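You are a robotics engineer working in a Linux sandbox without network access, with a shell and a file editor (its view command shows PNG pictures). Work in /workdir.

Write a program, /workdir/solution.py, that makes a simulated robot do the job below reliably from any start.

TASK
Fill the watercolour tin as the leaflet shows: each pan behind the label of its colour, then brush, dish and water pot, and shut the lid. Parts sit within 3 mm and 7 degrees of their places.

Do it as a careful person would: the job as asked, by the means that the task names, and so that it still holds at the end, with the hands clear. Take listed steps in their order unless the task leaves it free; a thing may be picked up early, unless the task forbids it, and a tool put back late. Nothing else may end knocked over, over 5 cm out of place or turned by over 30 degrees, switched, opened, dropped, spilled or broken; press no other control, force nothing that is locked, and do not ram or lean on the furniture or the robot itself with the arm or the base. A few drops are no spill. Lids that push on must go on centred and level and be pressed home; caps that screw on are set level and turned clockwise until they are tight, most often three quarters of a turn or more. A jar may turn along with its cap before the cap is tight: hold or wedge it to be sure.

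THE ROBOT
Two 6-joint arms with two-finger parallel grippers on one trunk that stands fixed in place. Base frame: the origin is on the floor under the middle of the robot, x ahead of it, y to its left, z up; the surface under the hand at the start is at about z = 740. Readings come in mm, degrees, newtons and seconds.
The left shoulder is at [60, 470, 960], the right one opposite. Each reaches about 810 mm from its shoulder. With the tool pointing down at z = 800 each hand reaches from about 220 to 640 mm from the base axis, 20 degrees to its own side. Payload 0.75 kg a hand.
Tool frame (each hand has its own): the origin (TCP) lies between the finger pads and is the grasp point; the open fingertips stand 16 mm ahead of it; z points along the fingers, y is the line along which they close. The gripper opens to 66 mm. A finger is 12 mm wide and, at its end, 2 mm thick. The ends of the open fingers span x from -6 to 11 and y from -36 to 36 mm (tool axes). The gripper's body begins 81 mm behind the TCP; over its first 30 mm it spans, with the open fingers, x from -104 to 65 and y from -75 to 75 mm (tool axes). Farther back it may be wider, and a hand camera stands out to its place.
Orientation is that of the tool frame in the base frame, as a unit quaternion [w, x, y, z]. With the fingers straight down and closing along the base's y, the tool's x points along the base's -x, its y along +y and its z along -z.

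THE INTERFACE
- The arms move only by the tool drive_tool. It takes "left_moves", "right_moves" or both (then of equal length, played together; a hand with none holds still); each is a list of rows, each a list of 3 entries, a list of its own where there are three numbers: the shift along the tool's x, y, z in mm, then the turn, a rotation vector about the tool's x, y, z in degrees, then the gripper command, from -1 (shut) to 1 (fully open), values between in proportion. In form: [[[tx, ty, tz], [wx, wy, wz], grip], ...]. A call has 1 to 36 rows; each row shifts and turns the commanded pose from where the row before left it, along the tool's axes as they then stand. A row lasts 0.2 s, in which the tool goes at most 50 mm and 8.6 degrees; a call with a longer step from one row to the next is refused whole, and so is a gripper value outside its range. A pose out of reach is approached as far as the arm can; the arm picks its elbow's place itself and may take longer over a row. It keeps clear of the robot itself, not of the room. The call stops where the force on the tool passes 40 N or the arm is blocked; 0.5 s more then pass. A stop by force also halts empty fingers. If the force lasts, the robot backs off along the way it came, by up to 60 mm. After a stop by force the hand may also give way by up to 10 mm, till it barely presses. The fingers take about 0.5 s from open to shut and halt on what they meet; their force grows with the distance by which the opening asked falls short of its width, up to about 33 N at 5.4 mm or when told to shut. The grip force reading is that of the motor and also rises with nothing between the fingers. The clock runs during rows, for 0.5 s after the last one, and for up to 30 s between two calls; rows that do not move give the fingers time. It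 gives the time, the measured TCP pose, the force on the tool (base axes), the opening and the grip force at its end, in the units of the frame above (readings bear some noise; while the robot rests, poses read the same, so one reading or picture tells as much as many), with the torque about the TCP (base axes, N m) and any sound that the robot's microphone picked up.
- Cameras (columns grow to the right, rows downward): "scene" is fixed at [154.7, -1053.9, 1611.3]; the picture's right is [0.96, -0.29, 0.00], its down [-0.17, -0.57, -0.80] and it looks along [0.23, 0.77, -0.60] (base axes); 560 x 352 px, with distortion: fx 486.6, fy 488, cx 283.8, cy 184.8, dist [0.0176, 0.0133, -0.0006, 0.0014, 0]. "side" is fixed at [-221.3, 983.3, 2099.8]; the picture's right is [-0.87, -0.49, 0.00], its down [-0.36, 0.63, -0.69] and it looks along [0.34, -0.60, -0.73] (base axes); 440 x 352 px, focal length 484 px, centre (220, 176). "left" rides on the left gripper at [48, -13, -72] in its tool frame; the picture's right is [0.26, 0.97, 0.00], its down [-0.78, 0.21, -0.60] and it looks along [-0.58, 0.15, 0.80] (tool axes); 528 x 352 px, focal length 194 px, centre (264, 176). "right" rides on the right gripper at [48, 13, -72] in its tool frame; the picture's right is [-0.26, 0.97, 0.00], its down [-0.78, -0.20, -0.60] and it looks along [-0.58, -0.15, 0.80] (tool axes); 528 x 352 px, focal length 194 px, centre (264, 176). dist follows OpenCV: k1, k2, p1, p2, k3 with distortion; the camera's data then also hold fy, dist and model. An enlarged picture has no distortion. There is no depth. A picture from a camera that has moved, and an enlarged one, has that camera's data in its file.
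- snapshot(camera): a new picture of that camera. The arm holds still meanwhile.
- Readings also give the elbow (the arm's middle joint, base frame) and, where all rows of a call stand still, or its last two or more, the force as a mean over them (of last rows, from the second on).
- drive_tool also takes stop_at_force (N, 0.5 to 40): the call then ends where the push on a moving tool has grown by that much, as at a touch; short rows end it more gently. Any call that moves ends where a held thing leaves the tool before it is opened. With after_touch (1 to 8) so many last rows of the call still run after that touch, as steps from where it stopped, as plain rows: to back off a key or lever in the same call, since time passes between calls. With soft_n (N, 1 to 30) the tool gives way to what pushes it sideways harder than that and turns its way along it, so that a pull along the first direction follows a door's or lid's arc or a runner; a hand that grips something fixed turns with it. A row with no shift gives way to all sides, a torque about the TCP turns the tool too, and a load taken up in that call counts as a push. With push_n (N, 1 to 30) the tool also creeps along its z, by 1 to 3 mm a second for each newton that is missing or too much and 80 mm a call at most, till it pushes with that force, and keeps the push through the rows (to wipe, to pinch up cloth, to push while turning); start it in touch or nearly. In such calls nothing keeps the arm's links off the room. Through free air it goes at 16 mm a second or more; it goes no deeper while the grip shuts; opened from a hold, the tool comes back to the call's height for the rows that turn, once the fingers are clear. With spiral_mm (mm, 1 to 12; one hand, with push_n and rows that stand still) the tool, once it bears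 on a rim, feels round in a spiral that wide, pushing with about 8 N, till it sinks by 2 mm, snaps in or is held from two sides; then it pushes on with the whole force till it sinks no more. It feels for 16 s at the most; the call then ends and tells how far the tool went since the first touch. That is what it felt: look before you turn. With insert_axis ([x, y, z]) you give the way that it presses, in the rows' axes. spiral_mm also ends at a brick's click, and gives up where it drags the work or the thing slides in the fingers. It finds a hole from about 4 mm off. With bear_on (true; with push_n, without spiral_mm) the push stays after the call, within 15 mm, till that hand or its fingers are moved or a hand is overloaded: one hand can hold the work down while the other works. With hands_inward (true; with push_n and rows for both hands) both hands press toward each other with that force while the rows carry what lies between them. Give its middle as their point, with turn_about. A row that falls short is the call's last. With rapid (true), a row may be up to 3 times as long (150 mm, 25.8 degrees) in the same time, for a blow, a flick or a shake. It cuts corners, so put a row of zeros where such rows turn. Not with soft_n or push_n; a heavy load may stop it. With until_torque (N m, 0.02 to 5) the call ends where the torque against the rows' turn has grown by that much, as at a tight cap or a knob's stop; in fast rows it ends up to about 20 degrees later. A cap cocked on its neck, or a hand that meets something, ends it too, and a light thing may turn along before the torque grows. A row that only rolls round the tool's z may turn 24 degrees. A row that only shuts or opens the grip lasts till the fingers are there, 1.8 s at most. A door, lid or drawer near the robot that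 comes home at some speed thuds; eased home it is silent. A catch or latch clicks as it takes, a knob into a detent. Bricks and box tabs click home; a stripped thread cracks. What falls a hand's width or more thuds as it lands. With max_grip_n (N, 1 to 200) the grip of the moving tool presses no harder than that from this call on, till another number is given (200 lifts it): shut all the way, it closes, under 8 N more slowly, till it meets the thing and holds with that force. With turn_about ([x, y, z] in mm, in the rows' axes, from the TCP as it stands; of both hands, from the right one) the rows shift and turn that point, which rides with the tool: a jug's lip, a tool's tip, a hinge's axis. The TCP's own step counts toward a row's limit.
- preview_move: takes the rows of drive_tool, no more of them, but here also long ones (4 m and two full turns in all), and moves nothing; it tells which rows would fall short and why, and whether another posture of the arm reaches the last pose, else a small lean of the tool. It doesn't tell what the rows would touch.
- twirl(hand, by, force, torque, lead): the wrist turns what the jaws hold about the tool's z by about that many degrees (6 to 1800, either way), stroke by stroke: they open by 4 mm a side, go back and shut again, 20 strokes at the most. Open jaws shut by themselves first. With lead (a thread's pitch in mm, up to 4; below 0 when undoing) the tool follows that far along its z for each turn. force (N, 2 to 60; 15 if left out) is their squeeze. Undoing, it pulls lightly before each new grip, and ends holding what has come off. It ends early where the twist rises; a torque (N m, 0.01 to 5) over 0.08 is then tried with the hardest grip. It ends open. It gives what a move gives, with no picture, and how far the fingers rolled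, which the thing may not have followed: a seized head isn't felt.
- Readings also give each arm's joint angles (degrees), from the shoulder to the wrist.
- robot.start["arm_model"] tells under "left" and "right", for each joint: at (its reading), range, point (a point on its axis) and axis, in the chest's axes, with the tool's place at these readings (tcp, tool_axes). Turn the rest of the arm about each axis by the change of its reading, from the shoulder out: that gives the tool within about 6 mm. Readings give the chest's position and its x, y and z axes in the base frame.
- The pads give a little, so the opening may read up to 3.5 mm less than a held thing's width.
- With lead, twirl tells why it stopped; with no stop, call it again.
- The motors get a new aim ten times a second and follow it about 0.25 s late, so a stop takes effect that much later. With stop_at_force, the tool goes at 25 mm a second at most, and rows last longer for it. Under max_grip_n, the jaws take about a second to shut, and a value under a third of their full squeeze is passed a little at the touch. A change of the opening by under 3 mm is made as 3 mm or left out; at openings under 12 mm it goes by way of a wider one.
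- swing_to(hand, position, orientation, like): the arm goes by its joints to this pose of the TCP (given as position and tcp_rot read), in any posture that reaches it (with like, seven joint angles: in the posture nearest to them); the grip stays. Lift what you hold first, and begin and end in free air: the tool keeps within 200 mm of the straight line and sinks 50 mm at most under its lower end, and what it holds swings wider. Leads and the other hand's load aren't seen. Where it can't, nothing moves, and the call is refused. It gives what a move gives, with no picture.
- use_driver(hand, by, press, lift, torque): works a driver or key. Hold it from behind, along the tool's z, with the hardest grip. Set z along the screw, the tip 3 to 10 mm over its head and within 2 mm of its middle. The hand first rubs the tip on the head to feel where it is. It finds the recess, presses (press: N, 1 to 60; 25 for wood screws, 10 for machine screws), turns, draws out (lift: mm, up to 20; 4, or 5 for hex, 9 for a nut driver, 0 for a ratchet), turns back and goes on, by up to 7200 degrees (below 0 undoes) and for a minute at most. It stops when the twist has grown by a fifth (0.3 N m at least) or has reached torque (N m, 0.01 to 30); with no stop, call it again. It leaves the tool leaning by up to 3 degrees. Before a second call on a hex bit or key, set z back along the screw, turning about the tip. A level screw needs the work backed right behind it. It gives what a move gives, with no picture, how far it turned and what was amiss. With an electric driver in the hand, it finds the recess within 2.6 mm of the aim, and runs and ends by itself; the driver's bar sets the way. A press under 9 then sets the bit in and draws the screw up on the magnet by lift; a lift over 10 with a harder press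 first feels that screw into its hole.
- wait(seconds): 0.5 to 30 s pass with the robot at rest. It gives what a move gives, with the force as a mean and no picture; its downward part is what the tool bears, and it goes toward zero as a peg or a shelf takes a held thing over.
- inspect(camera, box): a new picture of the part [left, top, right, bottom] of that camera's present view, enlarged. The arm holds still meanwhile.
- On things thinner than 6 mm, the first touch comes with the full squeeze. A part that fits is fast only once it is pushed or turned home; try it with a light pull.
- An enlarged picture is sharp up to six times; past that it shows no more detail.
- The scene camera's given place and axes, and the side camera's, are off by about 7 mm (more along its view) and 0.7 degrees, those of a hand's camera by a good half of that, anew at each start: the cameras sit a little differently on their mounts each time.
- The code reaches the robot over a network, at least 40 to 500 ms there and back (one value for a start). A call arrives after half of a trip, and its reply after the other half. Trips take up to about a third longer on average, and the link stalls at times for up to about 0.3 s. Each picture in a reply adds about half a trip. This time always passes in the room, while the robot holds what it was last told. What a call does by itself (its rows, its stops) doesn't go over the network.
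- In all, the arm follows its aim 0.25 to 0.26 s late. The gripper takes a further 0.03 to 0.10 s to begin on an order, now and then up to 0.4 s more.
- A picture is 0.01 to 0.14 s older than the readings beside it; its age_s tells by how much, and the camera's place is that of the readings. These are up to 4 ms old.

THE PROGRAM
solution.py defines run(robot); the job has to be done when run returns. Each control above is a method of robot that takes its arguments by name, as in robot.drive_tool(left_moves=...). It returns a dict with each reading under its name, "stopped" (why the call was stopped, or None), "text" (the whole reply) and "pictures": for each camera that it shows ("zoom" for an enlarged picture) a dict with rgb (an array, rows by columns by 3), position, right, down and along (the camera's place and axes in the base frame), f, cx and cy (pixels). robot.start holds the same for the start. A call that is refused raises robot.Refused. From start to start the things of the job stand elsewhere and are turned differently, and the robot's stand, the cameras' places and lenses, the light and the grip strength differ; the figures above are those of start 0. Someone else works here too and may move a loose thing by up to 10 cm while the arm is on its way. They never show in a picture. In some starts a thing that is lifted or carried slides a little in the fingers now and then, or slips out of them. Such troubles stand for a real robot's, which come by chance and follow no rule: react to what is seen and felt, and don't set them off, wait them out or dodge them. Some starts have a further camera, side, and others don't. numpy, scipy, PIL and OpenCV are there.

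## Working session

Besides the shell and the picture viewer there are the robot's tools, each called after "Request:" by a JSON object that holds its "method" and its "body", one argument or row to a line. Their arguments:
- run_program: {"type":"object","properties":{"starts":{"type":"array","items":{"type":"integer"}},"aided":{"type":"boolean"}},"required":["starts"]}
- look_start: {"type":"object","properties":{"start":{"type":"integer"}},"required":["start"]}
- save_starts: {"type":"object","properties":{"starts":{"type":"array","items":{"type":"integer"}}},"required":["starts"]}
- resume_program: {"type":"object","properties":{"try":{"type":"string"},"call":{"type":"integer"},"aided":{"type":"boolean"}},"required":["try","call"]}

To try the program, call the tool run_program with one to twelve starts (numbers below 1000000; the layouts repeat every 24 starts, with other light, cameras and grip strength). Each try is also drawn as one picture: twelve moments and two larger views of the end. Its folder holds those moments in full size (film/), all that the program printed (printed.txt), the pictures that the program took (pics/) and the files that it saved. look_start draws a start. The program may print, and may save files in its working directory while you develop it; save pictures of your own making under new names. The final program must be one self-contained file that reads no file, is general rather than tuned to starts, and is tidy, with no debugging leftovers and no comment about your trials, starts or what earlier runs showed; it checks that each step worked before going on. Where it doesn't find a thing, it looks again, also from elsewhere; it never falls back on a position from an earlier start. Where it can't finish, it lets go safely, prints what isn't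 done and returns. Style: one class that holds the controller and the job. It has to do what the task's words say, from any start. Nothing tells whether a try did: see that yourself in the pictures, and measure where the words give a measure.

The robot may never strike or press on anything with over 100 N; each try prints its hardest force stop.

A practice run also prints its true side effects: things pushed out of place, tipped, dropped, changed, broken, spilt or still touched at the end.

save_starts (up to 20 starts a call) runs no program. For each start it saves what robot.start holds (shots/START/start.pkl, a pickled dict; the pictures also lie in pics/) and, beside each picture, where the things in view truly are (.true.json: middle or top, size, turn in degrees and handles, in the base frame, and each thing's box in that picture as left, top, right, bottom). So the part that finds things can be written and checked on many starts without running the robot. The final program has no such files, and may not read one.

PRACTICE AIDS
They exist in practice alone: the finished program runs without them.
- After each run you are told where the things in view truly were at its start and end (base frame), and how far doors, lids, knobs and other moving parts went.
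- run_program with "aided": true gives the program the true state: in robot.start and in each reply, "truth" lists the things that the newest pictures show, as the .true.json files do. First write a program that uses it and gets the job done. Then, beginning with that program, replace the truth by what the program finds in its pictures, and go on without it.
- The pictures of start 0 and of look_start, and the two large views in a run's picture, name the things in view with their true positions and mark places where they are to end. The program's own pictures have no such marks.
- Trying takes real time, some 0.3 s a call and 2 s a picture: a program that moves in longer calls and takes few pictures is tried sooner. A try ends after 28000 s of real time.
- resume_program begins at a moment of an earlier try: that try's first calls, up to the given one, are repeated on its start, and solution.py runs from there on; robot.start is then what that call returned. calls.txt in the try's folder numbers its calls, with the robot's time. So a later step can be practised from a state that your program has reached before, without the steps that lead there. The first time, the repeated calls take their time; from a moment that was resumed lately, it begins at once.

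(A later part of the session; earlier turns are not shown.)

```bash
cd /workdir; cat vis.py; cat tin0.py; cat fing2.py; cat pan0.py; cat mont.py
```

```text
from lib import *
import cv2
from scipy.optimize import least_squares
def sample(img,uv):
    sh=uv.shape[:-1]; a=(uv.reshape(-1,2)-.5).astype('f4'); n=len(a); w=4096; a=np.concatenate([a,np.zeros((-n%w,2),'f4')]).reshape(-1,w,2)
    o=cv2.remap(img,a,None,cv2.INTER_LINEAR,borderMode=cv2.BORDER_CONSTANT,borderValue=(np.nan,)*4)
    return o.reshape((-1,)+img.shape[2:])[:n].reshape(sh+img.shape[2:])
def seg(a,b,n,step=2.,trim=0.):
    a=np.array(a,float);b=np.array(b,float); l=np.linalg.norm(b-a); d=(b-a)/l; k=max(int((l-2*trim)/step),1)
    s=trim+(np.arange(k)+.5)*(l-2*trim)/k
    return np.hstack([a+s[:,None]*d,np.tile(d,(k,1)),np.tile(n,(k,1))])
def segk(a,b,n,k,lo=.1,hi=.9):
    a=np.array(a,float);b=np.array(b,float); l=np.linalg.norm(b-a); d=(b-a)/l
    return np.hstack([a+np.linspace(lo,hi,k)[:,None]*(b-a),np.tile(d,(k,1)),np.tile(n,(k,1))])
def rect(cx,cy,z,w,h,out,k=(10,6),lo=.12):
    r=[]
    for s in(-1,1):
        r.append(segk([cx-w/2,cy+s*h/2,z],[cx+w/2,cy+s*h/2,z],[0,s*out,0],k[0],lo,1-lo))
        r.append(segk([cx+s*w/2,cy-h/2,z],[cx+s*w/2,cy+h/2,z],[s*out,0,0],k[1],lo*1.4,1-lo*1.4))
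    return np.vstack(r)
def circ(cx,cy,z,r,out,k=36):
    a=np.arange(k)*2*np.pi/k; c,s=np.cos(a),np.sin(a)
    return np.c_[cx+r*c,cy+r*s,z+0*a,-s,c,0*a,out*c,out*s,0*a]
def tone(p,ch='min',s=.7):
    a=p['rgb'].astype('f4'); a=a.min(2) if ch=='min' else a.max(2) if ch=='max' else a.mean(2)
    return cv2.GaussianBlur(a,(0,0),s)
def measure(p,img,T,E,reach,minc=.035):
    u=proj(p,T,E[:,:3]); t=proj(p,T,E[:,:3]+.1*E[:,3:6])-u; t/=np.linalg.norm(t,axis=1)[:,None]
    n=np.c_[-t[:,1],t[:,0]]; n*=np.sign(((proj(p,T,E[:,:3]+.1*E[:,6:9])-u)*n).sum(1))[:,None]
    s=np.arange(-reach-1.5,reach+1.6,.5)
    pr=sum(sample(img,u[:,None]+s[None,:,None]*n[:,None]+k*t[:,None]) for k in(-1.5,-.5,.5,1.5))/4
    g=pr[:,4:]-pr[:,:-4]; lv=(pr[:,4:]+pr[:,:-4])/2+10; s=s[2:-2]
    ok=np.isfinite(g).all(1)&((E[:,:3]@T[2,:3]+T[2,3])>10); g=np.nan_to_num(g); lv=np.nan_to_num(lv,nan=1)
    c=g[:,1:-1]; pk=(c>=g[:,:-2])&(c>g[:,2:])&(c/lv[:,1:-1]>minc)
    sc=pk*np.sqrt(np.minimum(np.maximum(c/lv[:,1:-1],0),.35))*np.exp(-.5*(s[1:-1]/reach)**2)
    j=sc.argmax(1); i=np.arange(len(E)); vis=ok.copy(); ok&=sc[i,j]>0
    a,b,c=g[i,j],g[i,j+1],g[i,j+2]; d=s[j+1]+.25*(a-c)/np.minimum(a-2*b+c,-1e-6)
    d=np.where(ok,d,0)
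    return u+d[:,None]*n,n,ok,vis,b/lv[i,j+1]
def fit(p,img,T,E,reaches,sig=(50,50,50,50,50,50)):
    T0=T.copy(); x=np.zeros(6)
    for R in reaches:
        m,n,ok,vis,c=measure(p,img,T,E,R)
        f=lambda x:np.r_[((proj(p,T0@T_(rv(x[:3]),x[3:]),E[ok,:3])-m[ok])*n[ok]).sum(1),x/sig*2]
        x=least_squares(f,x,loss='cauchy',f_scale=max(R/5,.4),max_nfev=8).x; T=T0@T_(rv(x[:3]),x[3:])
    r=f(x)[:-6]
    return T,(np.abs(r)<1).sum(),vis.sum(),np.median(np.abs(r)) if len(r) else 9
def draw(p,T,E,k=2,col=(0,255,255),im=None):
    if im is None: im=cv2.resize(p['rgb'][...,::-1],None,fx=k,fy=k,interpolation=cv2.INTER_CUBIC)
    for u in proj(p,T,E[:,:3])*k:
        if np.abs(u).max()<5000: cv2.circle(im,(int(u[0]),int(u[1])),1,col,-1)
    return im
def contrast(p,img,Ts,E,w,cap):
    def at(X):
        Y=np.einsum('kij,nj->kni',Ts[:,:3,:3],X)+Ts[:,None,:3,3]
        return sample(img,Y[...,:2]/Y[...,2:]*p['f']+[p['cx'],p['cy']])
    return np.nan_to_num(np.clip(at(E[:,:3]+w*E[:,6:9])-at(E[:,:3]-w*E[:,6:9]),-cap,cap)).mean(1)
from vis import *
from mont import *
import time
COL=dict(blue=(45,80,185),teal=(35,150,150),green=(55,135,50),brown=(110,65,45),white=(225,225,230),yellow=(235,200,45),orange=(235,115,50),red=(205,50,65),pink=(240,120,185),purple=(115,60,160))
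NAMES=list(COL)
names='ww wd y0 y1 lw lh l0 l1 bx by bw bh dx dy dw dh px py pr'.split()
X0=np.array([47.8,29.0,-1.78,-46.44,45.3,10.78,-24.15,-68.84,-59.6,51.4,121.6,12.8,41.8,51.4,44.85,35.0,98.4,51.4,16.36])
def tmodel(x):
    ww,wd,y0,y1,lw,lh,l0,l1,bx,by,bw,bh,dx,dy,dw,dh,px,py,pr=x; r=[]
    for i in range(10):
        cx=(i%5-2)*50.5
        r.append(rect(cx,(y0,y1)[i//5],0,ww,wd,1))
        if i!=4: r.append(rect(cx,(l0,l1)[i//5],0,lw,lh,1,(10,2),.2))
    r+=[rect(bx,by,0,bw,bh,1,(20,3),.15),rect(dx,dy,0,dw,dh,1,lo=.2),circ(px,py,0,pr,1)]
    return np.vstack(r)
def chroma(a):
    l=np.log(np.asarray(a,'f4')+15); return np.stack([l[...,0]-l[...,1],l[...,2]-(l[...,0]+l[...,1])/2],-1)
def cpoints():
    X=[];C=[]
    for i,n in enumerate(NAMES):
        cx=(i%5-2)*50.5; y=(-23.9,-68.7)[i//5]
        for dx in(-19,-14,14,19):
            for dy in(-3,3): X.append([cx+dx,y+dy,0]); C.append(COL[n])
        for dx in(-14,14):
            for dy in(-7,7,12): 
                if i<5 or dy>0: X.append([cx+dx,y+dy,0]); C.append((200,200,200))
        X.append([cx+25.2,y,0]); C.append((200,200,200))
    for x in range(-120,121,20):
        for y in(20,45,72): X.append([x,y,0]); C.append((200,200,200))
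    return np.array(X),chroma(np.array(C))
CX,CC=cpoints()
def cscore(p,img,Ts):
    Y=np.einsum('kij,nj->kni',Ts[:,:3,:3],CX)+Ts[:,None,:3,3]
    v=sample(img,Y[...,:2]/np.maximum(Y[...,2:],1)*p['f']+[p['cx'],p['cy']]); ok=np.isfinite(v[...,:1]); n=ok.sum(1,keepdims=True)+1e-3
    v=np.nan_to_num(v); a=(v-v.sum(1,keepdims=True)/n)*ok; b=(CC-(CC*ok).sum(1,keepdims=True)/n)*ok
    return (a*b).sum((1,2))/np.sqrt((a*a).sum((1,2))*(b*b).sum((1,2))+9)*(n[:,0,0]/len(CX))**.1
def search(p,T,sig):
    img=chroma(cv2.GaussianBlur(p['rgb'],(0,0),1)); img[cv2.dilate((p['rgb'].max(2)<75).astype('u1'),np.ones((3,3)))>0]=np.nan
    rng=np.random.default_rng(0); xs=rng.normal(size=(3000,6))*sig
    piv=inv(T)@[0,0,0,1]; piv=piv[:3]*.5*np.array([2,2,0])
    def mk(xs):
        D=np.tile(np.eye(4),(len(xs),1,1)); D[:,:3,:3]=rv(xs[:,:3]); D[:,:3,3]=xs[:,3:]+piv-D[:,:3,:3]@piv; return T@D
    for k in range(9):
        s=cscore(p,img,mk(xs)); el=xs[np.argsort(-s)[:25]]
        xs=np.vstack([el,el[rng.integers(0,25,500)]+rng.normal(size=(500,6))*np.minimum(sig,[3,3,3,12,12,8])*.5*.75**k])
    return mk(el[:1])[0],s.max()
if __name__=='__main__':
  data=[]
  for run in('004_start1','005_start0'):
    for i,e in enumerate(pickle.load(open(f'runs/{run}/log.pkl','rb'))['log']):
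        if e['kind']!='pic': continue
        p=e['pic']; t=[t for t in e['r']['truth'] if t['name']=='watercolour tin']
        if not t: continue
        Tt=T_(rv([0,0,t[0]['yaw']]),np.array(t[0]['centre'])+[0,0,5]); T=inv(campose(p))@Tt
        if np.linalg.norm(T[:3,3])>290: continue
        T,sc=search(p,T,np.array([3,3,3,12,12,8]))
        if sc<.5: continue
        T,k,v,r=fit(p,tone(p),T,tmodel(X0),[8,5,3,2])
        D=campose(p)@T@inv(Tt)
        print(run,i,p['f'],round(sc,2),k,v,round(r,2),vr(D[:3,:3]),(campose(p)@T)[:3,3]-Tt[:3,3])
        if k>120 and r<.4: data.append([p,T,tone(p)])
  x=X0.copy()
  for it in range(3):
    ms=[measure(p,im,T,tmodel(x),2) for p,T,im in data]; n=len(data)
    def f(z):
        E=tmodel(z[:len(x)]); r=[]
        for k,((p,T,_),m) in enumerate(zip(data,ms)):
            y=z[len(x)+1+6*k:][:6]; q=dict(p,f=p['f']*(1+z[len(x)]/100)); r.append(((proj(q,T@T_(rv(y[:3]),y[3:]),E[m[2],:3])-m[0][m[2]])*m[1][m[2]]).sum(1)*(1 if p['f']>300 else .4))
        return np.concatenate(r+[[(z[2]+z[3]+48.2)*10]])
    s=least_squares(f,np.r_[x,0,np.zeros(6*n)],loss='cauchy',f_scale=.4,max_nfev=8); x=s.x[:len(x)]
    for k,d in enumerate(data): y=s.x[len(x)+1+6*k:][:6]; d[1]=d[1]@T_(rv(y[:3]),y[3:])
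    print(dict(zip(names,x.round(2).tolist())),s.x[len(x)],np.median(np.abs(s.fun)))
  pickle.dump(data,open('tindata.pkl','wb'))
from vis import *
from mont import *
def fmodel(o,x):
    w,t,a,b,c,d,g=x; r=[]
    for s in(-1,1):
        y=o/2+g
        r.append(segk([w/2,s*y,16],[-w/2,s*y,16],[0,-s*.7,.7],14))
        r.append(segk([w/2,s*(y+t),16],[w/2+a*14,s*(y+t+b*14),2],[1,0,.3],14))
        r.append(segk([-w/2,s*y,16],[-w/2-c*14,s*(y+d*14),2],[-.5,-s*.85,0],14))
    return np.vstack(r)
x0=np.array([10.3,1.2,.26,.26,.2,0,0])
data=[]
for s in range(20):
    st=pickle.load(open(f'shots/{s}/start.pkl','rb'))
    for h in('left','right'): data.append((st['pictures'][h],inv(pose(st,h))@campose(st['pictures'][h]),st[h+'_opening'],(s,h)))
L=pickle.load(open('runs/005_start0/log.pkl','rb')); P=[e for e in L['log'] if e['kind']=='pic']
ex=[(P[i]['pic'],inv(pose(P[i]['r'],'right'))@campose(P[i]['pic']),P[i]['r']['right_opening'],i) for i in(1,3,5)]
def find(p,M,o,x):
    img=tone(p,'max'); E=fmodel(o,x); g=np.stack(np.meshgrid(*[np.arange(-18,19,1.5)]*3),-1).reshape(-1,3)
    Ts=np.tile(inv(M),(len(g),1,1)); Ts[:,:3,3]+=g@inv(M)[:3,:3].T
    sc=contrast(p,np.log(img+10),Ts,E[::2],1.2,.6); T=Ts[sc.argmax()]
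    return fit(p,img,T,E,[6,4,3,2] if p['f']>300 else [3,2,2],sig=(.4,.4,.4,50,50,50))
p,M,o,_=ex[0]; T=find(p,M,o,x0)[0]; x=x0.copy(); y=np.zeros(6)
for R in(8,6,4,3,2):
    ms=[measure(p,tone(p,'max'),T@T_(rv(y[:3]),y[3:]),fmodel(o,x),R) for p,_,o,_ in ex]
    f=lambda z:np.concatenate([((proj(p,T@T_(rv(z[:3]),z[3:6]),fmodel(o,z[6:])[:,:3])-m[0])*m[1]).sum(1)[m[2]] for (p,_,o,_),m in zip(ex,ms)]+[z[:3]*2])
    s=least_squares(f,np.r_[y,x],loss='soft_l1'); y,x=s.x[:6],s.x[6:]
print(x.round(3).tolist(),y,np.std(s.fun),M@T@T_(rv(y[:3]),y[3:]))
A=[];ims=[]
for p,M,o,n in data:
    T,k,v,r=find(p,M,o,x); D=M@T; A.append(D[:3,3]); print(n,D[:3,3],vr(D[:3,:3]),k,v,round(r,2))
    ims.append(draw(p,T,fmodel(o,x))[180:440,280:760])
A=np.array(A); print(A[::2].mean(0),A[1::2].mean(0),A.std(0))
mont(ims[:12],'pics/m.png',3)
from vis import *
from mont import *
def ring(x): w,h,t=x; return np.vstack([rect(0,0,0,w,h,-1,(20,12),.1),rect(0,0,0,w-2*t,h-2*t,1,(20,12),.1)])
def search(p,img,T,E,sig,ws=(2,1,.5),cap=.4,n=3000):
    rng=np.random.default_rng(0); xs=rng.normal(size=(n,6))*sig
    def mk(xs):
        D=np.tile(np.eye(4),(len(xs),1,1)); D[:,:3,:3]=rv(xs[:,:3]); D[:,:3,3]=xs[:,3:]; return T@D
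    for k in range(9):
        s=contrast(p,img,mk(xs),E,ws[k//3],cap); el=xs[np.argsort(-s)[:25]]
        xs=np.vstack([el,el[rng.integers(0,25,500)]+rng.normal(size=(500,6))*np.minimum(sig,[3,3,3,6,6,6])*.5*.75**k])
    return mk(el[:1])[0],s.max()
if __name__=='__main__':
  ims=[]
  for name,x0,z in(('green refill pan',[47,28,1.3],7),('small blue dish',[44,34,2.6],8)):
    data=[]
    for run in('005_start0','008_start0'):
      for i,e in enumerate(pickle.load(open(f'runs/{run}/log.pkl','rb'))['log']):
        if e['kind']!='pic' or e['box'] is None: continue
        p=e['pic']; t=[t for t in e['r']['truth'] if t['name']==name]
        if not t: continue
        Tt=T_(rv([0,0,t[0]['yaw']]),np.array(t[0]['centre'])+[0,0,z]); T=inv(campose(p))@Tt
        u=proj(p,T,[0,0,0])
        if np.linalg.norm(T[:3,3])>170 or abs(u[0]-264)>120 or abs(u[1]-176)>100: continue
        img=tone(p,'min'); T,sc=search(p,np.log(img+10),T,ring(x0)[::3],np.array([3,3,3,8,8,5]),(x0[2]*.8,)*3,n=20000)
        T,k,v,r=fit(p,img,T,ring(x0),[5,3,2]); print(run,i,sc,k,v,r,vr((campose(p)@T@inv(Tt))[:3,:3]))
        if k>70: data.append([p,T,img])
    x=np.array(x0,float)
    for it in range(2):
        ms=[measure(p,im,T,ring(x),2) for p,T,im in data]; n=len(data)
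        def f(z):
            E=ring(z[:3]); r=[]
            for k,((p,T,_),m) in enumerate(zip(data,ms)):
                y=z[3+6*k:][:6]; r.append(((proj(p,T@T_(rv(y[:3]),y[3:]),E[m[2],:3])-m[0][m[2]])*m[1][m[2]]).sum(1))
            return np.concatenate(r+[[(z[0]-x0[0])*100]])
        s=least_squares(f,np.r_[x,np.zeros(6*n)],loss='cauchy',f_scale=.4); x=s.x[:3]
        for k,d in enumerate(data): y=s.x[3+6*k:][:6]; d[1]=d[1]@T_(rv(y[:3]),y[3:])
        print(x,np.median(np.abs(s.fun)))
    for p,T,_ in data[-2:]:
        im=draw(p,T,ring(x),3); draw(p,T,rect(0,0,-z-7,x[0],x[1],1,(12,8),0),3,(255,0,0),im); c=(proj(p,T,[0,0,-7])*3).astype(int); im=np.pad(im,((400,400),(500,500),(0,0)))
        ims.append(im[c[1]+80:c[1]+720,c[0]+80:c[0]+920][::-1,::-1])
  mont(ims,'pics/m.png',2)
import sys,cv2,numpy as np
def mont(files,out,cols=2,scale=1.0,rot=()):
    ims=[]
    for i,f in enumerate(files):
        im=cv2.imread(f) if isinstance(f,str) else f
        if i in rot: im=im[::-1,::-1].copy()
        if scale!=1: im=cv2.resize(im,None,fx=scale,fy=scale,interpolation=cv2.INTER_CUBIC if scale>1 else cv2.INTER_AREA)
        if isinstance(f,str): cv2.putText(im,f.split('/')[-1][:-4],(3,12),0,0.4,(0,255,255),1)
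        ims.append(im)
    h=max(i.shape[0] for i in ims); w=max(i.shape[1] for i in ims)
    rows=(len(ims)+cols-1)//cols
    M=np.zeros((rows*h,cols*w,3),np.uint8)
    for k,im in enumerate(ims): M[k//cols*h:k//cols*h+im.shape[0],k%cols*w:k%cols*w+im.shape[1]]=im
    cv2.imwrite(out,M)
if __name__=='__main__':
    mont(sys.argv[4:],sys.argv[1],int(sys.argv[2]),float(sys.argv[3]))
```

```bash
cd /workdir; python mont.py pics/m.png 2 1.4 runs/009_start0/pics/004_zoom.png runs/009_start0/pics/006_zoom.png runs/009_start0/pics/009_zoom.png start0/pics/000_scene.png; cat reach.py; cat tab.py; ls shots/0 shots/0/pics; python -c "
import json;d=json.load(open('shots/0/pics/000_scene.true.json'));print(json.dumps(d)[:3000])"
```

```text
from lib import *
import json,glob
NAMES='blue teal green brown white yellow orange red pink purple'.split()
SH={'left':np.array([60,470,960.]),'right':np.array([60,-470,960.])}
def dist(h,p,yaw,t):
    R=down(yaw,t); return np.linalg.norm(np.array(p)-R[:,2]*214-SH[h])
LIM=588
for s in range(20):
    T={}
    for f in glob.glob(f'shots/{s}/pics/*.true.json'):
        for t in json.load(open(f))['things']: T[t['name']]=t
    tin=T['watercolour tin']; Tt=T_(rv([0,0,tin['yaw']]),tin['centre']); o=[]
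    items=[(n,T[n+' refill pan'],[(i%5-2)*50.5,(-1.8,-46.4)[i//5],12]) for i,n in enumerate(NAMES)]+[('brush',dict(T['travel brush'],yaw=T['travel brush']['yaw']-90),[-59.6,51.4,8]),('dish',T['small blue dish'],[41.8,51.4,12]),('pot',T['little water pot'],[98.4,51.4,14])]
    for n,t,w in items:
        W=(Tt@np.r_[w,1])[:3]; best={}
        for h in SH:
            ys=[tin['yaw']+k for k in((0,180) if n not in('dish','pot') else (0,90,180,270))]
            ok=lambda tl,P,Y:min(dist(h,P,y,-tl) for y in Y)<LIM
            pk=[t['yaw']+k for k in((0,180) if n not in('dish','pot') else (0,90,180,270))]
            pl=[tl for tl in range(0,50,5) if ok(tl,W,ys)]; d=[tl for tl in pl if ok(tl,t['centre'],pk)]
            best[h]=(min(d,default=99),min(pl,default=99))
        d=min(best.items(),key=lambda b:b[1][0]); r=min(best.items(),key=lambda b:b[1][1])
        o.append(f"{n[:3]}:{d[0][0]}{d[1][0]}" if d[1][0]<=35 else f"{n[:3]}:*{r[0][0].upper()}{r[1][1]}")
    print(s,' '.join(o))
import json,glob,pickle
for s in range(20):
    T={}
    for f in glob.glob(f'shots/{s}/pics/*.true.json'):
        for t in json.load(open(f))['things']: T[t['name']]=t
    st=pickle.load(open(f'shots/{s}/start.pkl','rb'))
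    print('---',s,list(st['pictures']),st['left_position'],st['right_position'], st['chest position'])
    print('; '.join(f"{n.replace(' refill pan','')} {t['centre'][0]:.0f},{t['centre'][1]:.0f},{t['centre'][2]:.0f} y{t.get('yaw',t.get('now'))} {t.get('size') if ('tin' in n or 'board' in n or 'teal' in n) else ''}" for n,t in sorted(T.items())))
shots/0:
pics
start.pkl

shots/0/pics:
000_left.json
000_left.png
000_left.true.json
000_right.json
000_right.png
000_right.true.json
000_scene.json
000_scene.png
000_scene.true.json
000_side.json
000_side.png
000_side.true.json
{"time_s": 0.0, "things": [{"name": "watercolour tin", "centre": [475.0, 2.0, 747.0], "size": [262.0, 158.0, 14.0], "yaw": -72.0, "tilt": 0, "foot_top_z": [740.0, 754.0], "box": [234, 163, 332, 232]}, {"name": "teal refill pan", "centre": [318.0, 314.0, 756.0], "size": [47.0, 28.0, 14.0], "yaw": -94.0, "tilt": 0, "foot_top_z": [749.0, 763.0], "box": [203, 139, 213, 150]}, {"name": "red refill pan", "centre": [312.0, 230.0, 756.0], "size": [47.0, 28.0, 14.0], "yaw": -94.0, "tilt": 0, "foot_top_z": [749.0, 763.0], "box": [205, 153, 215, 165]}, {"name": "white refill pan", "centre": [380.0, 310.0, 756.0], "size": [47.0, 28.0, 14.0], "yaw": -94.0, "tilt": 0, "foot_top_z": [749.0, 763.0], "box": [221, 137, 231, 148]}, {"name": "yellow refill pan", "centre": [374.0, 226.0, 756.0], "size": [47.0, 28.0, 14.0], "yaw": -94.0, "tilt": 0, "foot_top_z": [749.0, 763.0], "box": [224, 150, 235, 162]}, {"name": "brown refill pan", "centre": [441.0, 306.0, 756.0], "size": [47.0, 28.0, 14.0], "yaw": -94.0, "tilt": 0, "foot_top_z": [749.0, 763.0], "box": [239, 134, 250, 145]}, {"name": "pink refill pan", "centre": [436.0, 222.0, 756.0], "size": [47.0, 28.0, 14.0], "yaw": -94.0, "tilt": 0, "foot_top_z": [749.0, 763.0], "box":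 [244, 148, 255, 160]}, {"name": "blue refill pan", "centre": [521.0, 307.0, 756.0], "size": [47.0, 28.0, 14.0], "yaw": -160.0, "tilt": 0, "foot_top_z": [749.0, 763.0], "box": [260, 130, 275, 141]}, {"name": "orange refill pan", "centre": [498.0, 218.0, 756.0], "size": [47.0, 28.0, 14.0], "yaw": -94.0, "tilt": 0, "foot_top_z": [749.0, 763.0], "box": [263, 145, 274, 157]}, {"name": "green refill pan", "centre": [334.0, -222.0, 756.0], "size": [47.0, 28.0, 14.0], "yaw": -96.0, "tilt": 0, "foot_top_z": [749.0, 763.0], "box": [246, 248, 260, 265]}, {"name": "purple refill pan", "centre": [320.0, -294.0, 756.0], "size": [47.0, 28.0, 14.0], "yaw": -7.0, "tilt": 0, "foot_top_z": [749.0, 763.0], "box": [244, 272, 265, 286]}, {"name": "travel brush", "centre": [515.0, -279.0, 760.0], "size": [12.0, 12.0, 120.0], "yaw": -5.0, "tilt": 90, "foot_top_z": [754.0, 766.0], "box": [322, 238, 338, 274]}, {"name": "small blue dish", "centre": [421.0, -232.0, 756.0], "size": [44.0, 34.0, 15.0], "yaw": -96.0, "tilt": 0, "foot_top_z": [749.0, 764.0], "box": [280, 243, 296, 260]}, {"name": "little water pot", "centre": [413.0, -299.0, 758.0], "size": [32.0, 32.0, 19.0], "yaw": 73.0, "tilt": 0, "foot_top_z": [749.0, 768.0], "box": [287, 264, 301, 279]}, {"name": "pan board", "centre": [408.0, 266.0, 744.0], "size": [175.0, 250.0, 9.0], "yaw": -94.0, "tilt": 0, "foot_top_z": [740.0, 749.0], "box": [197, 132, 280, 172]}, {"name": "watercolour tin lid", "centre": [614.0, 47.0, 802.0], "handles": [[665.0, 63.0, 865.0]], "moves": "turns", "axis": [-0.31, 0.95, 0.0], "pivot": [551.0, 26.0, 754.0], "now": 135.0, "shut_open": [0.0, 135.0], "box": [279, 120, 369, 207]}]}
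```

View /workdir/pics/m.png

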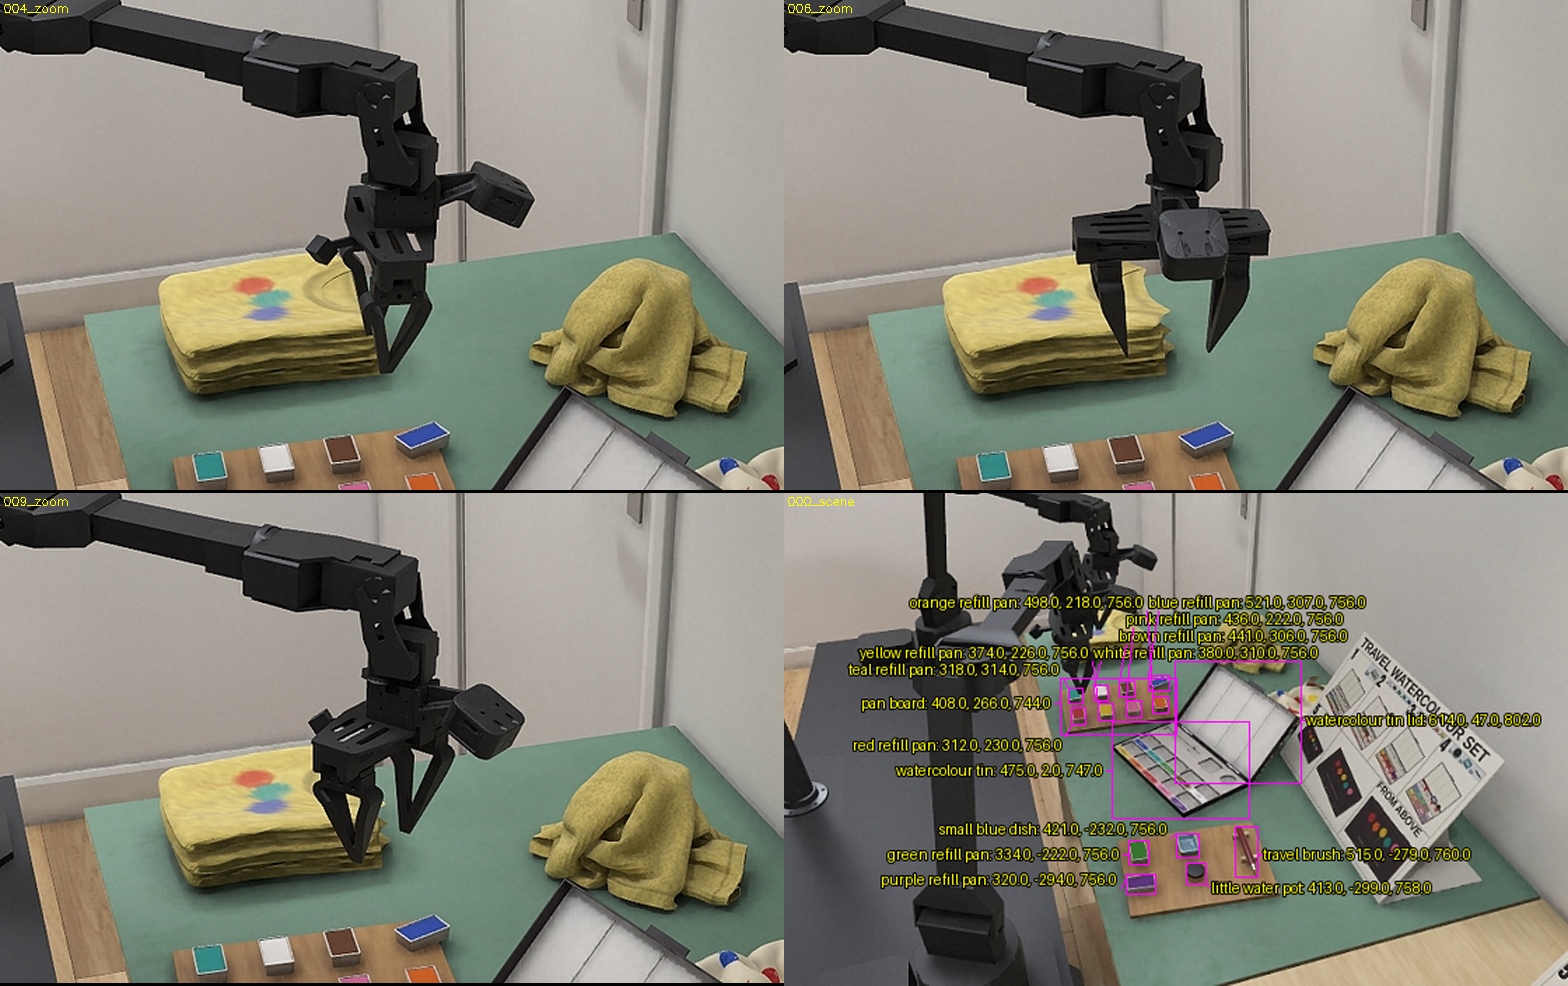

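```bash
cd /workdir; python reach.py; python tab.py | cut -c1-620 | sed 's/watercolour //g; s/travel //; s/little water //; s/small blue //' | head -40
```

```text
0 blu:l0 tea:l0 gre:r25 bro:l30 whi:*R0 yel:l0 ora:l0 red:l10 pin:l20 pur:r0 bru:*L5 dis:r25 pot:r15
1 blu:l0 tea:l0 gre:r0 bro:l20 whi:l35 yel:l0 ora:l0 red:l0 pin:l15 pur:r0 bru:r30 dis:r0 pot:r0
2 blu:l0 tea:l0 gre:r20 bro:l10 whi:l25 yel:l0 ora:l0 red:l0 pin:l5 pur:r0 bru:*L0 dis:r20 pot:r5
3 blu:l0 tea:l0 gre:r5 bro:l20 whi:l35 yel:l0 ora:l0 red:l0 pin:l5 pur:r0 bru:r30 dis:r0 pot:r0
4 blu:l20 tea:l35 gre:r0 bro:*R0 whi:*R0 yel:l15 ora:l25 red:r10 pin:r20 pur:r0 bru:r0 dis:r0 pot:r0
5 blu:l0 tea:l10 gre:r20 bro:*R10 whi:*R0 yel:l0 ora:l0 red:l15 pin:l30 pur:r0 bru:*L20 dis:r25 pot:r10
6 blu:l0 tea:l15 gre:r15 bro:*R5 whi:*R0 yel:l0 ora:l0 red:l5 pin:l20 pur:r0 bru:*R45 dis:r15 pot:r0
7 blu:l5 tea:l5 gre:r15 bro:l35 whi:*R0 yel:l0 ora:l20 red:l5 pin:l20 pur:r0 bru:*L25 dis:r20 pot:r0
8 blu:l20 tea:l35 gre:r0 bro:*R0 whi:*R0 yel:l15 ora:l25 red:r10 pin:*R0 pur:r0 bru:r0 dis:r0 pot:r0
9 blu:l0 tea:l5 gre:r0 bro:l35 whi:*R0 yel:l0 ora:l0 red:l10 pin:l25 pur:r0 bru:r15 dis:r0 pot:r0
10 blu:l0 tea:l10 gre:r25 bro:*R10 whi:*R0 yel:l0 ora:l0 red:l15 pin:l30 pur:r0 bru:*L25 dis:r25 pot:r15
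11 blu:l0 tea:l0 gre:r0 bro:l30 whi:*R0 yel:l0 ora:l5 red:l10 pin:l25 pur:r0 bru:r20 dis:r0 pot:r0
12 blu:l0 tea:l0 gre:r25 bro:l5 whi:l20 yel:l0 ora:l0 red:l0 pin:l0 pur:r0 bru:*L35 dis:r15 pot:r0
13 blu:*R20 tea:*R5 gre:r0 bro:*R0 whi:*R0 yel:l15 ora:l30 red:r20 pin:*R0 pur:r0 bru:r15 dis:r0 pot:r0
14 blu:l0 tea:l5 gre:r20 bro:l30 whi:*R0 yel:l0 ora:l0 red:l10 pin:l25 pur:r0 bru:*L10 dis:r20 pot:r10
15 blu:l0 tea:l0 gre:r15 bro:l0 whi:l5 yel:l0 ora:l0 red:l0 pin:l0 pur:r0 bru:r35 dis:r5 pot:r0
16 blu:l0 tea:l0 gre:r35 bro:l30 whi:*R5 yel:l0 ora:l0 red:l10 pin:l25 pur:r0 bru:*L10 dis:r25 pot:r20
17 blu:l0 tea:l15 gre:r0 bro:*R0 whi:*R0 yel:l0 ora:l5 red:l20 pin:l35 pur:r0 bru:r30 dis:r0 pot:r0
18 blu:l0 tea:l0 gre:r25 bro:l10 whi:l20 yel:l0 ora:l0 red:l0 pin:l0 pur:r0 bru:*L0 dis:r30 pot:r10
19 blu:l0 tea:l0 gre:r15 bro:l30 whi:*R0 yel:l0 ora:l0 red:l5 pin:l20 pur:r0 bru:*L10 dis:r15 pot:r5
--- 0 ['scene', 'right', 'left', 'side'] [370.2, 193.4, 1004.4] [279.4, -78.5, 1039.9] [-0.2, -0.0, 960.1]
blue 521,307,756 y-160.0 ; brown 441,306,756 y-94.0 ; green 334,-222,756 y-96.0 ; pot 413,-299,758 y73.0 ; orange 498,218,756 y-94.0 ; pan board 408,266,744 y-94.0 [175.0, 250.0, 9.0]; pink 436,222,756 y-94.0 ; purple 320,-294,756 y-7.0 ; red 312,230,756 y-94.0 ; dish 421,-232,756 y-96.0 ; teal 318,314,756 y-94.0 [47.0, 28.0, 14.0]; brush 515,-279,760 y-5.0 ; tin 475,2,747 y-72.0 [262.0, 158.0, 14.0]; tin lid 614,47,802 y135.0 None; white 380,310,756 y-94.0 ; yellow 374,226,756 y-94.0 
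--- 1 ['scene', 'right', 'left', 'side'] [323.5, 144.2, 1053.0] [340.7, -98.0, 1003.9] [-0.0, 0.1, 959.9]
blue 476,324,756 y-88.0 ; brown 414,322,756 y-88.0 ; brush board 397,-262,749 y-92.0 [175.0, 250.0, 19.0]; green 305,-217,756 y-92.0 ; pot 397,-318,758 y117.0 ; orange 479,240,756 y-88.0 ; pink 417,238,756 y-88.0 ; purple 304,-314,756 y69.0 ; red 282,216,756 y-62.0 ; dish 393,-220,756 y-92.0 ; teal 290,318,756 y-88.0 [47.0, 28.0, 14.0]; brush 490,-260,760 y-1.0 ; tin 413,-17,747 y-86.0 [262.0, 158.0, 14.0]; tin lid 559,-6,802 y135.0 None; white 352,320,756 y-88.0 ; yellow 355,236,756 y-88.0 
--- 2 ['scene', 'right', 'left', 'side'] [425.7, 291.1, 1012.9] [345.2, -76.5, 984.3] [0.1, 0.1, 960.1]
blue 537,367,756 y-89.0 ; brown 475,366,756 y-89.0 ; brush board 407,-223,749 y-80.0 [175.0, 250.0, 19.0]; green 308,-180,756 y43.0 ; pot 409,-265,758 y-80.0 ; orange 538,283,756 y-89.0 ; pan board 444,323,744 y-89.0 [175.0, 250.0, 9.0]; pink 476,282,756 y-89.0 ; purple 328,-274,756 y-70.0 ; red 352,280,756 y-89.0 ; dish 409,-167,756 y-86.0 ; teal 351,364,756 y-89.0 [47.0, 28.0, 14.0]; brush 497,-202,760 y11.0 ; tin 435,37,747 y-86.0 [262.0, 158.0, 14.0]; white 413,365,756 y-89.0 ; yellow 414,281,756 y-89.0 
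--- 3 ['scene', 'right', 'left', 'side'] [371.7, 193.1, 1030.8] [340.0, -98.3, 1031.4] [-0.2, -0.0, 959.9]
blue 579,309,756 y-87.0 ; brown 517,305,756 y-87.0 ; green 373,-216,756 y-93.0 ; pot 457,-304,758 y-93.0 ; orange 580,242,756 y10.0 ; pan board 488,261,744 y-87.0 [175.0, 250.0, 9.0]; pink 522,221,756 y-87.0 ; purple 369,-300,756 y-93.0 ; red 398,214,756 y-87.0 ; dish 471,-208,756 y155.0 ; teal 393,298,756 y-87.0 [47.0, 28.0, 14.0]; brush 557,-262,760 y-2.0 ; tin 425,-3,747 y-100.0 [262.0, 158.0, 14.0]; tin lid 569,-30,802 y135.0 None; white 446,299,756 y98.0 ; yellow 460,218,756 y-87.0 
--- 4 ['scene', 'right', 'left', 'side'] [351.2, 45.8, 1003.5] [343.2, -320.7, 1060.5] [0.0, -0.1, 959.9]
blue 527,131,756 y-53.0 ; brown 452,137,756 y-103.0 ; brush board 481,-412,749 y-93.0 [175.0, 250.0, 19.0]; green 391,-366,756 y-93.0 ; pot 461,-438,758 y-100.0 ; orange 493,42,756 y-103.0 ; pan board 412,104,744 y-103.0 [175.0, 250.0, 9.0]; pink 433,56,756 y-103.0 ; purple 386,-449,756 y-93.0 ; red 312,84,756 y-103.0 ; dish 479,-370,756 y-93.0 ; teal 317,168,756 y-55.0 [47.0, 28.0, 14.0]; brush 574,-412,760 y-2.0 ; tin 435,-159,747 y-88.0 [262.0, 158.0, 14.0]; white 392,152,756 y-103.0 ; yellow 373,70,756 y-103.0 
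--- 5 ['scene', 'right', 'left', 'side'] [371.0, 192.0, 977.2] [335.6, -112.2, 1019.1] [0.1, 0.1, 960.0]
blue 495,324,756 y-77.0 ; brown 435,310,756 y-77.0 ; brush board 464,-279,749 y-90.0 [175.0, 250.0, 19.0]; green 354,-222,756 y-176.0 ; pot 459,-321,758 y-90.0 ; orange 515,243,756 y-77.0 ; pan board 415,262,744 y-77.0 [175.0, 250.0, 9.0]; pink 454,228,756 y-77.0 ; purple 371,-321,756 y-90.0 ; red 334,199,756 y-77.0 ; dish 458,-237,756 y-90.0 ; teal 314,281,756 y-77.0 [47.0, 28.0, 14.0]; brush 557,-273,760 y1.0 ; tin 496,-10,747 y-85.0 [262.0, 158.0, 14.0]; white 365,312,756 y3.0 ; yellow 394,214,756 y-77.0 
--- 6 ['scene', 'right', 'left', 'side'] [380.2, 174.3, 987.5] [316.9, -158.6, 1062.8] [-0.0, -0.2, 960.0]
blue 503,314,756 y-90.0 ; brown 441,314,756 y-90.0 ; brush board 446,-265,749 y-86.0 [175.0, 250.0, 19.0]; green 351,-228,756 y-86.0 ; pot 444,-307,758 y-86.0 ; orange 500,214,756 y132.0 ; pan board 411,272,744 y-90.0 [175.0, 250.0, 9.0]; pink 442,230,756 y-90.0 ; purple 356,-312,756 y-86.0 ; red 318,230,756 y-90.0 ; dish 457,-240,756 y157.0 ; teal 317,314,756 y-90.0 [47.0, 28.0, 14.0]; brush 539,-254,760 y5.0 ; tin 485,0,747 y-105.0 [262.0, 158.0, 14.0]; white 379,314,756 y-90.0 ; yellow 380,230,756 y-90.0 
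--- 7 ['scene', 'right', 'left', 'side'] [324.8, 141.5, 1014.6] [333.2, -118.7, 999.1] [0.3, -0.1, 959.9]
blue 621,277,756 y-59.0 ; brown 555,302,756 y-97.0 ; brush board 534,-271,749 y-94.0 [175.0, 250.0, 19.0]; green 457,-209,756 y41.0 ; pot 526,-312,758 y-94.0 ; orange 607,211,756 y-97.0 ; pan board 519,264,744 y-97.0 [175.0, 250.0, 9.0]; pink 545,218,756 y-97.0 ; purple 451,-322,756 y175.0 ; red 422,233,756 y-97.0 ; dish 532,-228,756 y-94.0 ; teal 432,316,756 y-97.0 [47.0, 28.0, 14.0]; brush 627,-272,760 y-3.0 ; tin 480,-5,747 y-95.0 [262.0, 158.0, 14.0]; white 493,309,756 y-97.0 ; yellow 484,226,756 y-97.0 
--- 8 ['scene', 'right', 'left', 'side'] [352.3, 37.8, 1033.9] [420.2, -377.8, 982.6] [0.1, 0.1, 959.8]
blue 514,182,756 y-85.0 ; brown 456,190,756 y27.0 ; brush board 427,-415,749 y-85.0 [175.0, 250.0, 19.0]; green 330,-382,756 y-85.0 ; pot 438,-468,758 y139.0 ; orange 522,98,756 y-85.0 ; pan board 426,131,744 y-85.0 [175.0, 250.0, 9.0]; pink 461,92,756 y-85.0 ; purple 338,-465,756 y-85.0 ; red 337,80,756 y-85.0 ; dish 435,-387,756 y141.0 ; teal 329,164,756 y-85.0 [47.0, 28.0, 14.0]; brush 519,-401,760 y6.0 ; tin 446,-154,747 y-84.0 [262.0, 158.0, 14.0]; white 391,170,756 y-85.0 ; yellow 399,86,756 y-85.0 
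--- 9 ['scene', 'right', 'left', 'side'] [383.1, 167.2, 985.9] [312.0, -166.5, 1063.5] [-0.2, -0.1, 960.0]
blue 554,276,756 y-80.0 ; brown 493,265,756 y-80.0 ; green 379,-289,756 y-86.0 ; pot 485,-367,758 y144.0 ; orange 569,194,756 y-80.0 ; pan board 470,218,744 y-80.0 [175.0, 250.0, 9.0]; pink 509,183,756 y-80.0 ; purple 385,-373,756 y-86.0 ; red 387,160,756 y-80.0 ; dish 461,-263,756 y-57.0 ; teal 371,243,756 y-80.0 [47.0, 28.0, 14.0]; brush 567,-313,760 y5.0 ; tin 416,-57,747 y-94.0 [262.0, 158.0, 14.0]; tin lid 561,-66,802 y135.0 None; white 432,254,756 y-80.0 ; yellow 443,187,756 y122.0 
--- 10 ['scene', 'right', 'left', 'side'] [315.8, 161.2, 1076.4] [261.6, -123.8, 1078.4] [0.1, -0.0, 959.9]
blue 569,300,756 y-89.0 ; brown 507,299,756 y-89.0 ; brush board 466,-261,749 y-93.0 [175.0, 250.0, 19.0]; green 375,-213,756 y-93.0 ; pot 458,-303,758 y-93.0 ; orange 570,216,756 y-89.0 ; pan board 476,257,744 y-89.0 [175.0, 250.0, 9.0]; pink 508,215,756 y-89.0 ; purple 370,-297,756 y-93.0 ; red 384,213,756 y-89.0 ; dish 456,-201,756 y-135.0 ; teal 383,297,756 y-89.0 [47.0, 28.0, 14.0]; brush 559,-261,760 y-2.0 ; tin 507,-8,747 y-86.0 [262.0, 158.0, 14.0]; white 445,298,756 y-89.0 ; yellow 436,214,756 y-58.0 
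--- 11 ['scene', 'right', 'left', 'side'] [326.8, 136.9, 1018.1] [420.9, -257.9, 1006.6] [0.2, 0.0, 960.1]
blue 556,264,756 y-95.0 ; brown 494,270,756 y-95.0 ; brush board 431,-313,749 y-85.0 [175.0, 250.0, 19.0]; green 334,-280,756 y-85.0 ; pot 442,-366,758 y-108.0 ; orange 566,168,756 y-63.0 ; pan board 459,231,744 y-95.0 [175.0, 250.0, 9.0]; pink 476,174,756 y84.0 ; purple 342,-363,756 y-85.0 ; red 363,198,756 y-95.0 ; dish 422,-272,756 y-85.0 ; teal 355,267,756 y52.0 [47.0, 28.0, 14.0]; brush 523,-299,760 y6.0 ; tin 412,-51,747 y-83.0 [262.0, 158.0, 14.0]; white 433,276,756 y-95.0 ; yellow 425,192,756 y-95.0 
--- 12 ['scene', 'right', 'left', 'side'] [337.3, 247.8, 1059.1] [342.8, -88.7, 970.8] [-0.0, 0.1, 959.9]
blue 574,336,756 y122.0 ; brown 519,358,756 y-93.0 ; brush board 524,-225,749 y-101.0 [175.0, 250.0, 19.0]; green 454,-146,756 y-46.0 ; pot 522,-250,758 y64.0 ; orange 576,270,756 y-93.0 ; pink 514,274,756 y-93.0 ; purple 424,-248,756 y-101.0 ; red 395,288,756 y33.0 ; dish 527,-183,756 y-101.0 ; teal 395,365,756 y-93.0 [47.0, 28.0, 14.0]; brush 616,-238,760 y-10.0 ; tin 460,55,747 y-114.0 [262.0, 158.0, 14.0]; tin lid 594,-4,802 y135.0 None; white 457,361,756 y-93.0 ; yellow 452,277,756 y-93.0 
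--- 13 ['scene', 'right', 'left', 'side'] [337.7, 106.5, 990.3] [365.2, -203.7, 971.2] [-0.2, 0.0, 960.0]
blue 523,200,756 y-91.0 ; brown 461,202,756 y-91.0 ; brush board 427,-367,749 y-94.0 [175.0, 250.0, 19.0]; green 337,-319,756 y-94.0 ; pot 419,-408,758 y-94.0 ; orange 521,116,756 y-91.0 ; pan board 429,161,744 y-91.0 [175.0, 250.0, 9.0]; pink 459,118,756 y-91.0 ; purple 312,-408,756 y161.0 ; red 336,121,756 y-91.0 ; dish 408,-341,756 y79.0 ; teal 338,205,756 y-91.0 [47.0, 28.0, 14.0]; brush 520,-368,760 y-3.0 ; tin 465,-99,747 y-113.0 [262.0, 158.0, 14.0]; white 401,220,756 y-153.0 ; yellow 388,125,756 y-12.0 
--- 14 ['scene', 'right', 'left', 'side'] [325.1, 140.3, 1040.8] [334.4, -116.9, 1054.5] [-0.0, -0.2, 959.9]
blue 554,321,756 y-34.0 ; brown 484,306,756 y-88.0 ; brush board 446,-260,749 y-87.0 [175.0, 250.0, 19.0]; green 367,-211,756 y-110.0 ; pot 443,-303,758 y-87.0 ; orange 548,224,756 y-88.0 ; pan board 454,263,744 y-88.0 [175.0, 250.0, 9.0]; pink 486,222,756 y-88.0 ; purple 355,-307,756 y-87.0 ; red 362,218,756 y-88.0 ; dish 439,-219,756 y-87.0 ; teal 360,302,756 y-88.0 [47.0, 28.0, 14.0]; brush 539,-251,760 y4.0 ; tin 480,-5,747 y-79.0 [262.0, 158.0, 14.0]; white 422,304,756 y-88.0 ; yellow 424,220,756 y-88.0 
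--- 15 ['scene', 'right', 'left', 'side'] [350.3, 229.0, 1038.0] [334.0, -117.7, 993.5] [-0.1, 0.0, 960.2]
blue 510,338,756 y171.0 ; brown 452,355,756 y-93.0 ; brush board 406,-226,749 y-89.0 [175.0, 250.0, 19.0]; green 313,-185,756 y-89.0 ; pot 415,-280,758 y-91.0 ; orange 510,268,756 y-93.0 ; pink 448,271,756 y-93.0 ; purple 324,-281,756 y179.0 ; red 324,276,756 y-93.0 ; dish 398,-204,756 y145.0 ; teal 310,360,756 y21.0 [47.0, 28.0, 14.0]; brush 499,-220,760 y2.0 ; tin 403,54,747 y-110.0 [262.0, 158.0, 14.0]; tin lid 540,5,802 y135.0 None; white 390,357,756 y-93.0 ; yellow 386,274,756 y-93.0 
--- 16 ['scene', 'right', 'left', 'side'] [403.3, 251.0, 989.1] [339.4, -100.1, 1029.9] [0.1, -0.1, 960.0]
blue 511,357,756 y136.0 ; brown 436,332,756 y-81.0 ; brush board 465,-263,749 y-91.0 [175.0, 250.0, 19.0]; green 373,-219,756 y-91.0 ; pot 459,-305,758 y-91.0 ; orange 524,249,756 y81.0 ; pan board 412,285,744 y-81.0 [175.0, 250.0, 9.0]; pink 449,249,756 y-81.0 ; purple 369,-290,756 y121.0 ; red 313,240,756 y-45.0 ; dish 461,-221,756 y-91.0 ; teal 314,312,756 y-81.0 [47.0, 28.0, 14.0]; brush 558,-260,760 y0.0 ; tin 489,6,747 y-74.0 [262.0, 158.0, 14.0]; white 375,322,756 y-81.0 ; yellow 388,239,756 y-81.0 
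--- 17 ['scene', 'right', 'left', 'side'] [389.3, 153.4, 983.5] [365.0, -204.5, 1009.2] [-0.0, 0.2, 960.0]
blue 565,284,756 y-88.0 ; brown 494,291,756 y-47.0 ; brush board 456,-326,749 y-93.0 [175.0, 250.0, 19.0]; green 365,-279,756 y-93.0 ; pot 449,-368,758 y-93.0 ; orange 568,200,756 y-88.0 ; pan board 474,238,744 y-88.0 [175.0, 250.0, 9.0]; pink 506,197,756 y-88.0 ; purple 361,-363,756 y-93.0 ; red 382,192,756 y-88.0 ; dish 453,-284,756 y-93.0 ; teal 368,291,756 y-100.0 [47.0, 28.0, 14.0]; brush 549,-326,760 y-2.0 ; tin 460,-65,747 y-83.0 [262.0, 158.0, 14.0]; white 441,279,756 y-88.0 ; yellow 444,195,756 y-88.0 
--- 18 ['scene', 'right', 'left', 'side'] [309.6, 171.7, 1060.6] [346.3, -73.2, 1004.9] [-0.2, 0.2, 960.0]
blue 515,357,756 y-7.0 ; brown 461,367,756 y-82.0 ; brush board 404,-209,749 y-94.0 [175.0, 250.0, 19.0]; green 314,-160,756 y-94.0 ; pot 395,-250,758 y-94.0 ; orange 533,291,756 y-82.0 ; pink 472,283,756 y-82.0 ; purple 308,-244,756 y-94.0 ; red 349,267,756 y-82.0 ; dish 420,-182,756 y176.0 ; teal 338,350,756 y-82.0 [47.0, 28.0, 14.0]; brush 497,-211,760 y-3.0 ; tin 448,57,747 y-91.0 [262.0, 158.0, 14.0]; tin lid 594,55,802 y135.0 None; white 399,358,756 y-82.0 ; yellow 410,275,756 y-82.0 
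--- 19 ['scene', 'right', 'left', 'side'] [323.3, 144.7, 1042.9] [318.8, -154.5, 1043.5] [-0.2, -0.1, 960.4]
blue 534,310,756 y-98.0 ; brown 473,319,756 y-98.0 ; brush board 453,-276,749 y-97.0 [175.0, 250.0, 19.0]; green 366,-222,756 y-97.0 ; pot 443,-317,758 y-97.0 ; orange 522,227,756 y-98.0 ; pan board 436,281,744 y-98.0 [175.0, 250.0, 9.0]; pink 461,236,756 y-98.0 ; purple 355,-306,756 y-97.0 ; red 340,237,756 y-5.0 ; dish 465,-252,756 y-24.0 ; teal 350,336,756 y-98.0 [47.0, 28.0, 14.0]; brush 546,-283,760 y-6.0 ; tin 463,-5,747 y-85.0 [262.0, 158.0, 14.0]; white 411,327,756 y-98.0 ; yellow 399,244,756 y-98.0 
```

```bash
cd /workdir; ls runs/005_start0/pics runs/008_start0/pics | grep png | tr '\n' ' '; python mont.py pics/m.png 3 1.0 shots/0/pics/000_left.png shots/0/pics/000_right.png shots/5/pics/000_left.png $(ls runs/005_start0/pics/*.png | tail -n +5 | head -6)
```

```text
000_left.png 000_right.png 000_scene.png 000_side.png 005_right.png 006_zoom.png 008_right.png 009_zoom.png 012_right.png 013_zoom.png 015_right.png 016_zoom.png 020_right.png 022_zoom.png 024_right.png 026_zoom.png 028_right.png 030_zoom.png 032_right.png 034_zoom.png 036_right.png 038_zoom.png 040_right.png 042_zoom.png 044_right.png 046_zoom.png 048_right.png 050_zoom.png 054_right.png 055_zoom.png 058_right.png 059_zoom.png 060_zoom.png 061_zoom.png 062_zoom.png 068_left.png 069_zoom.png 070_zoom.png 072_left.png 073_zoom.png 076_left.png 077_zoom.png 079_zoom.png 083_left.png 084_zoom.png 000_left.png 000_right.png 000_scene.png 000_side.png 005_zoom.png 010_zoom.png 015_zoom.png 021_zoom.png 026_zoom.png 032_zoom.png 
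```

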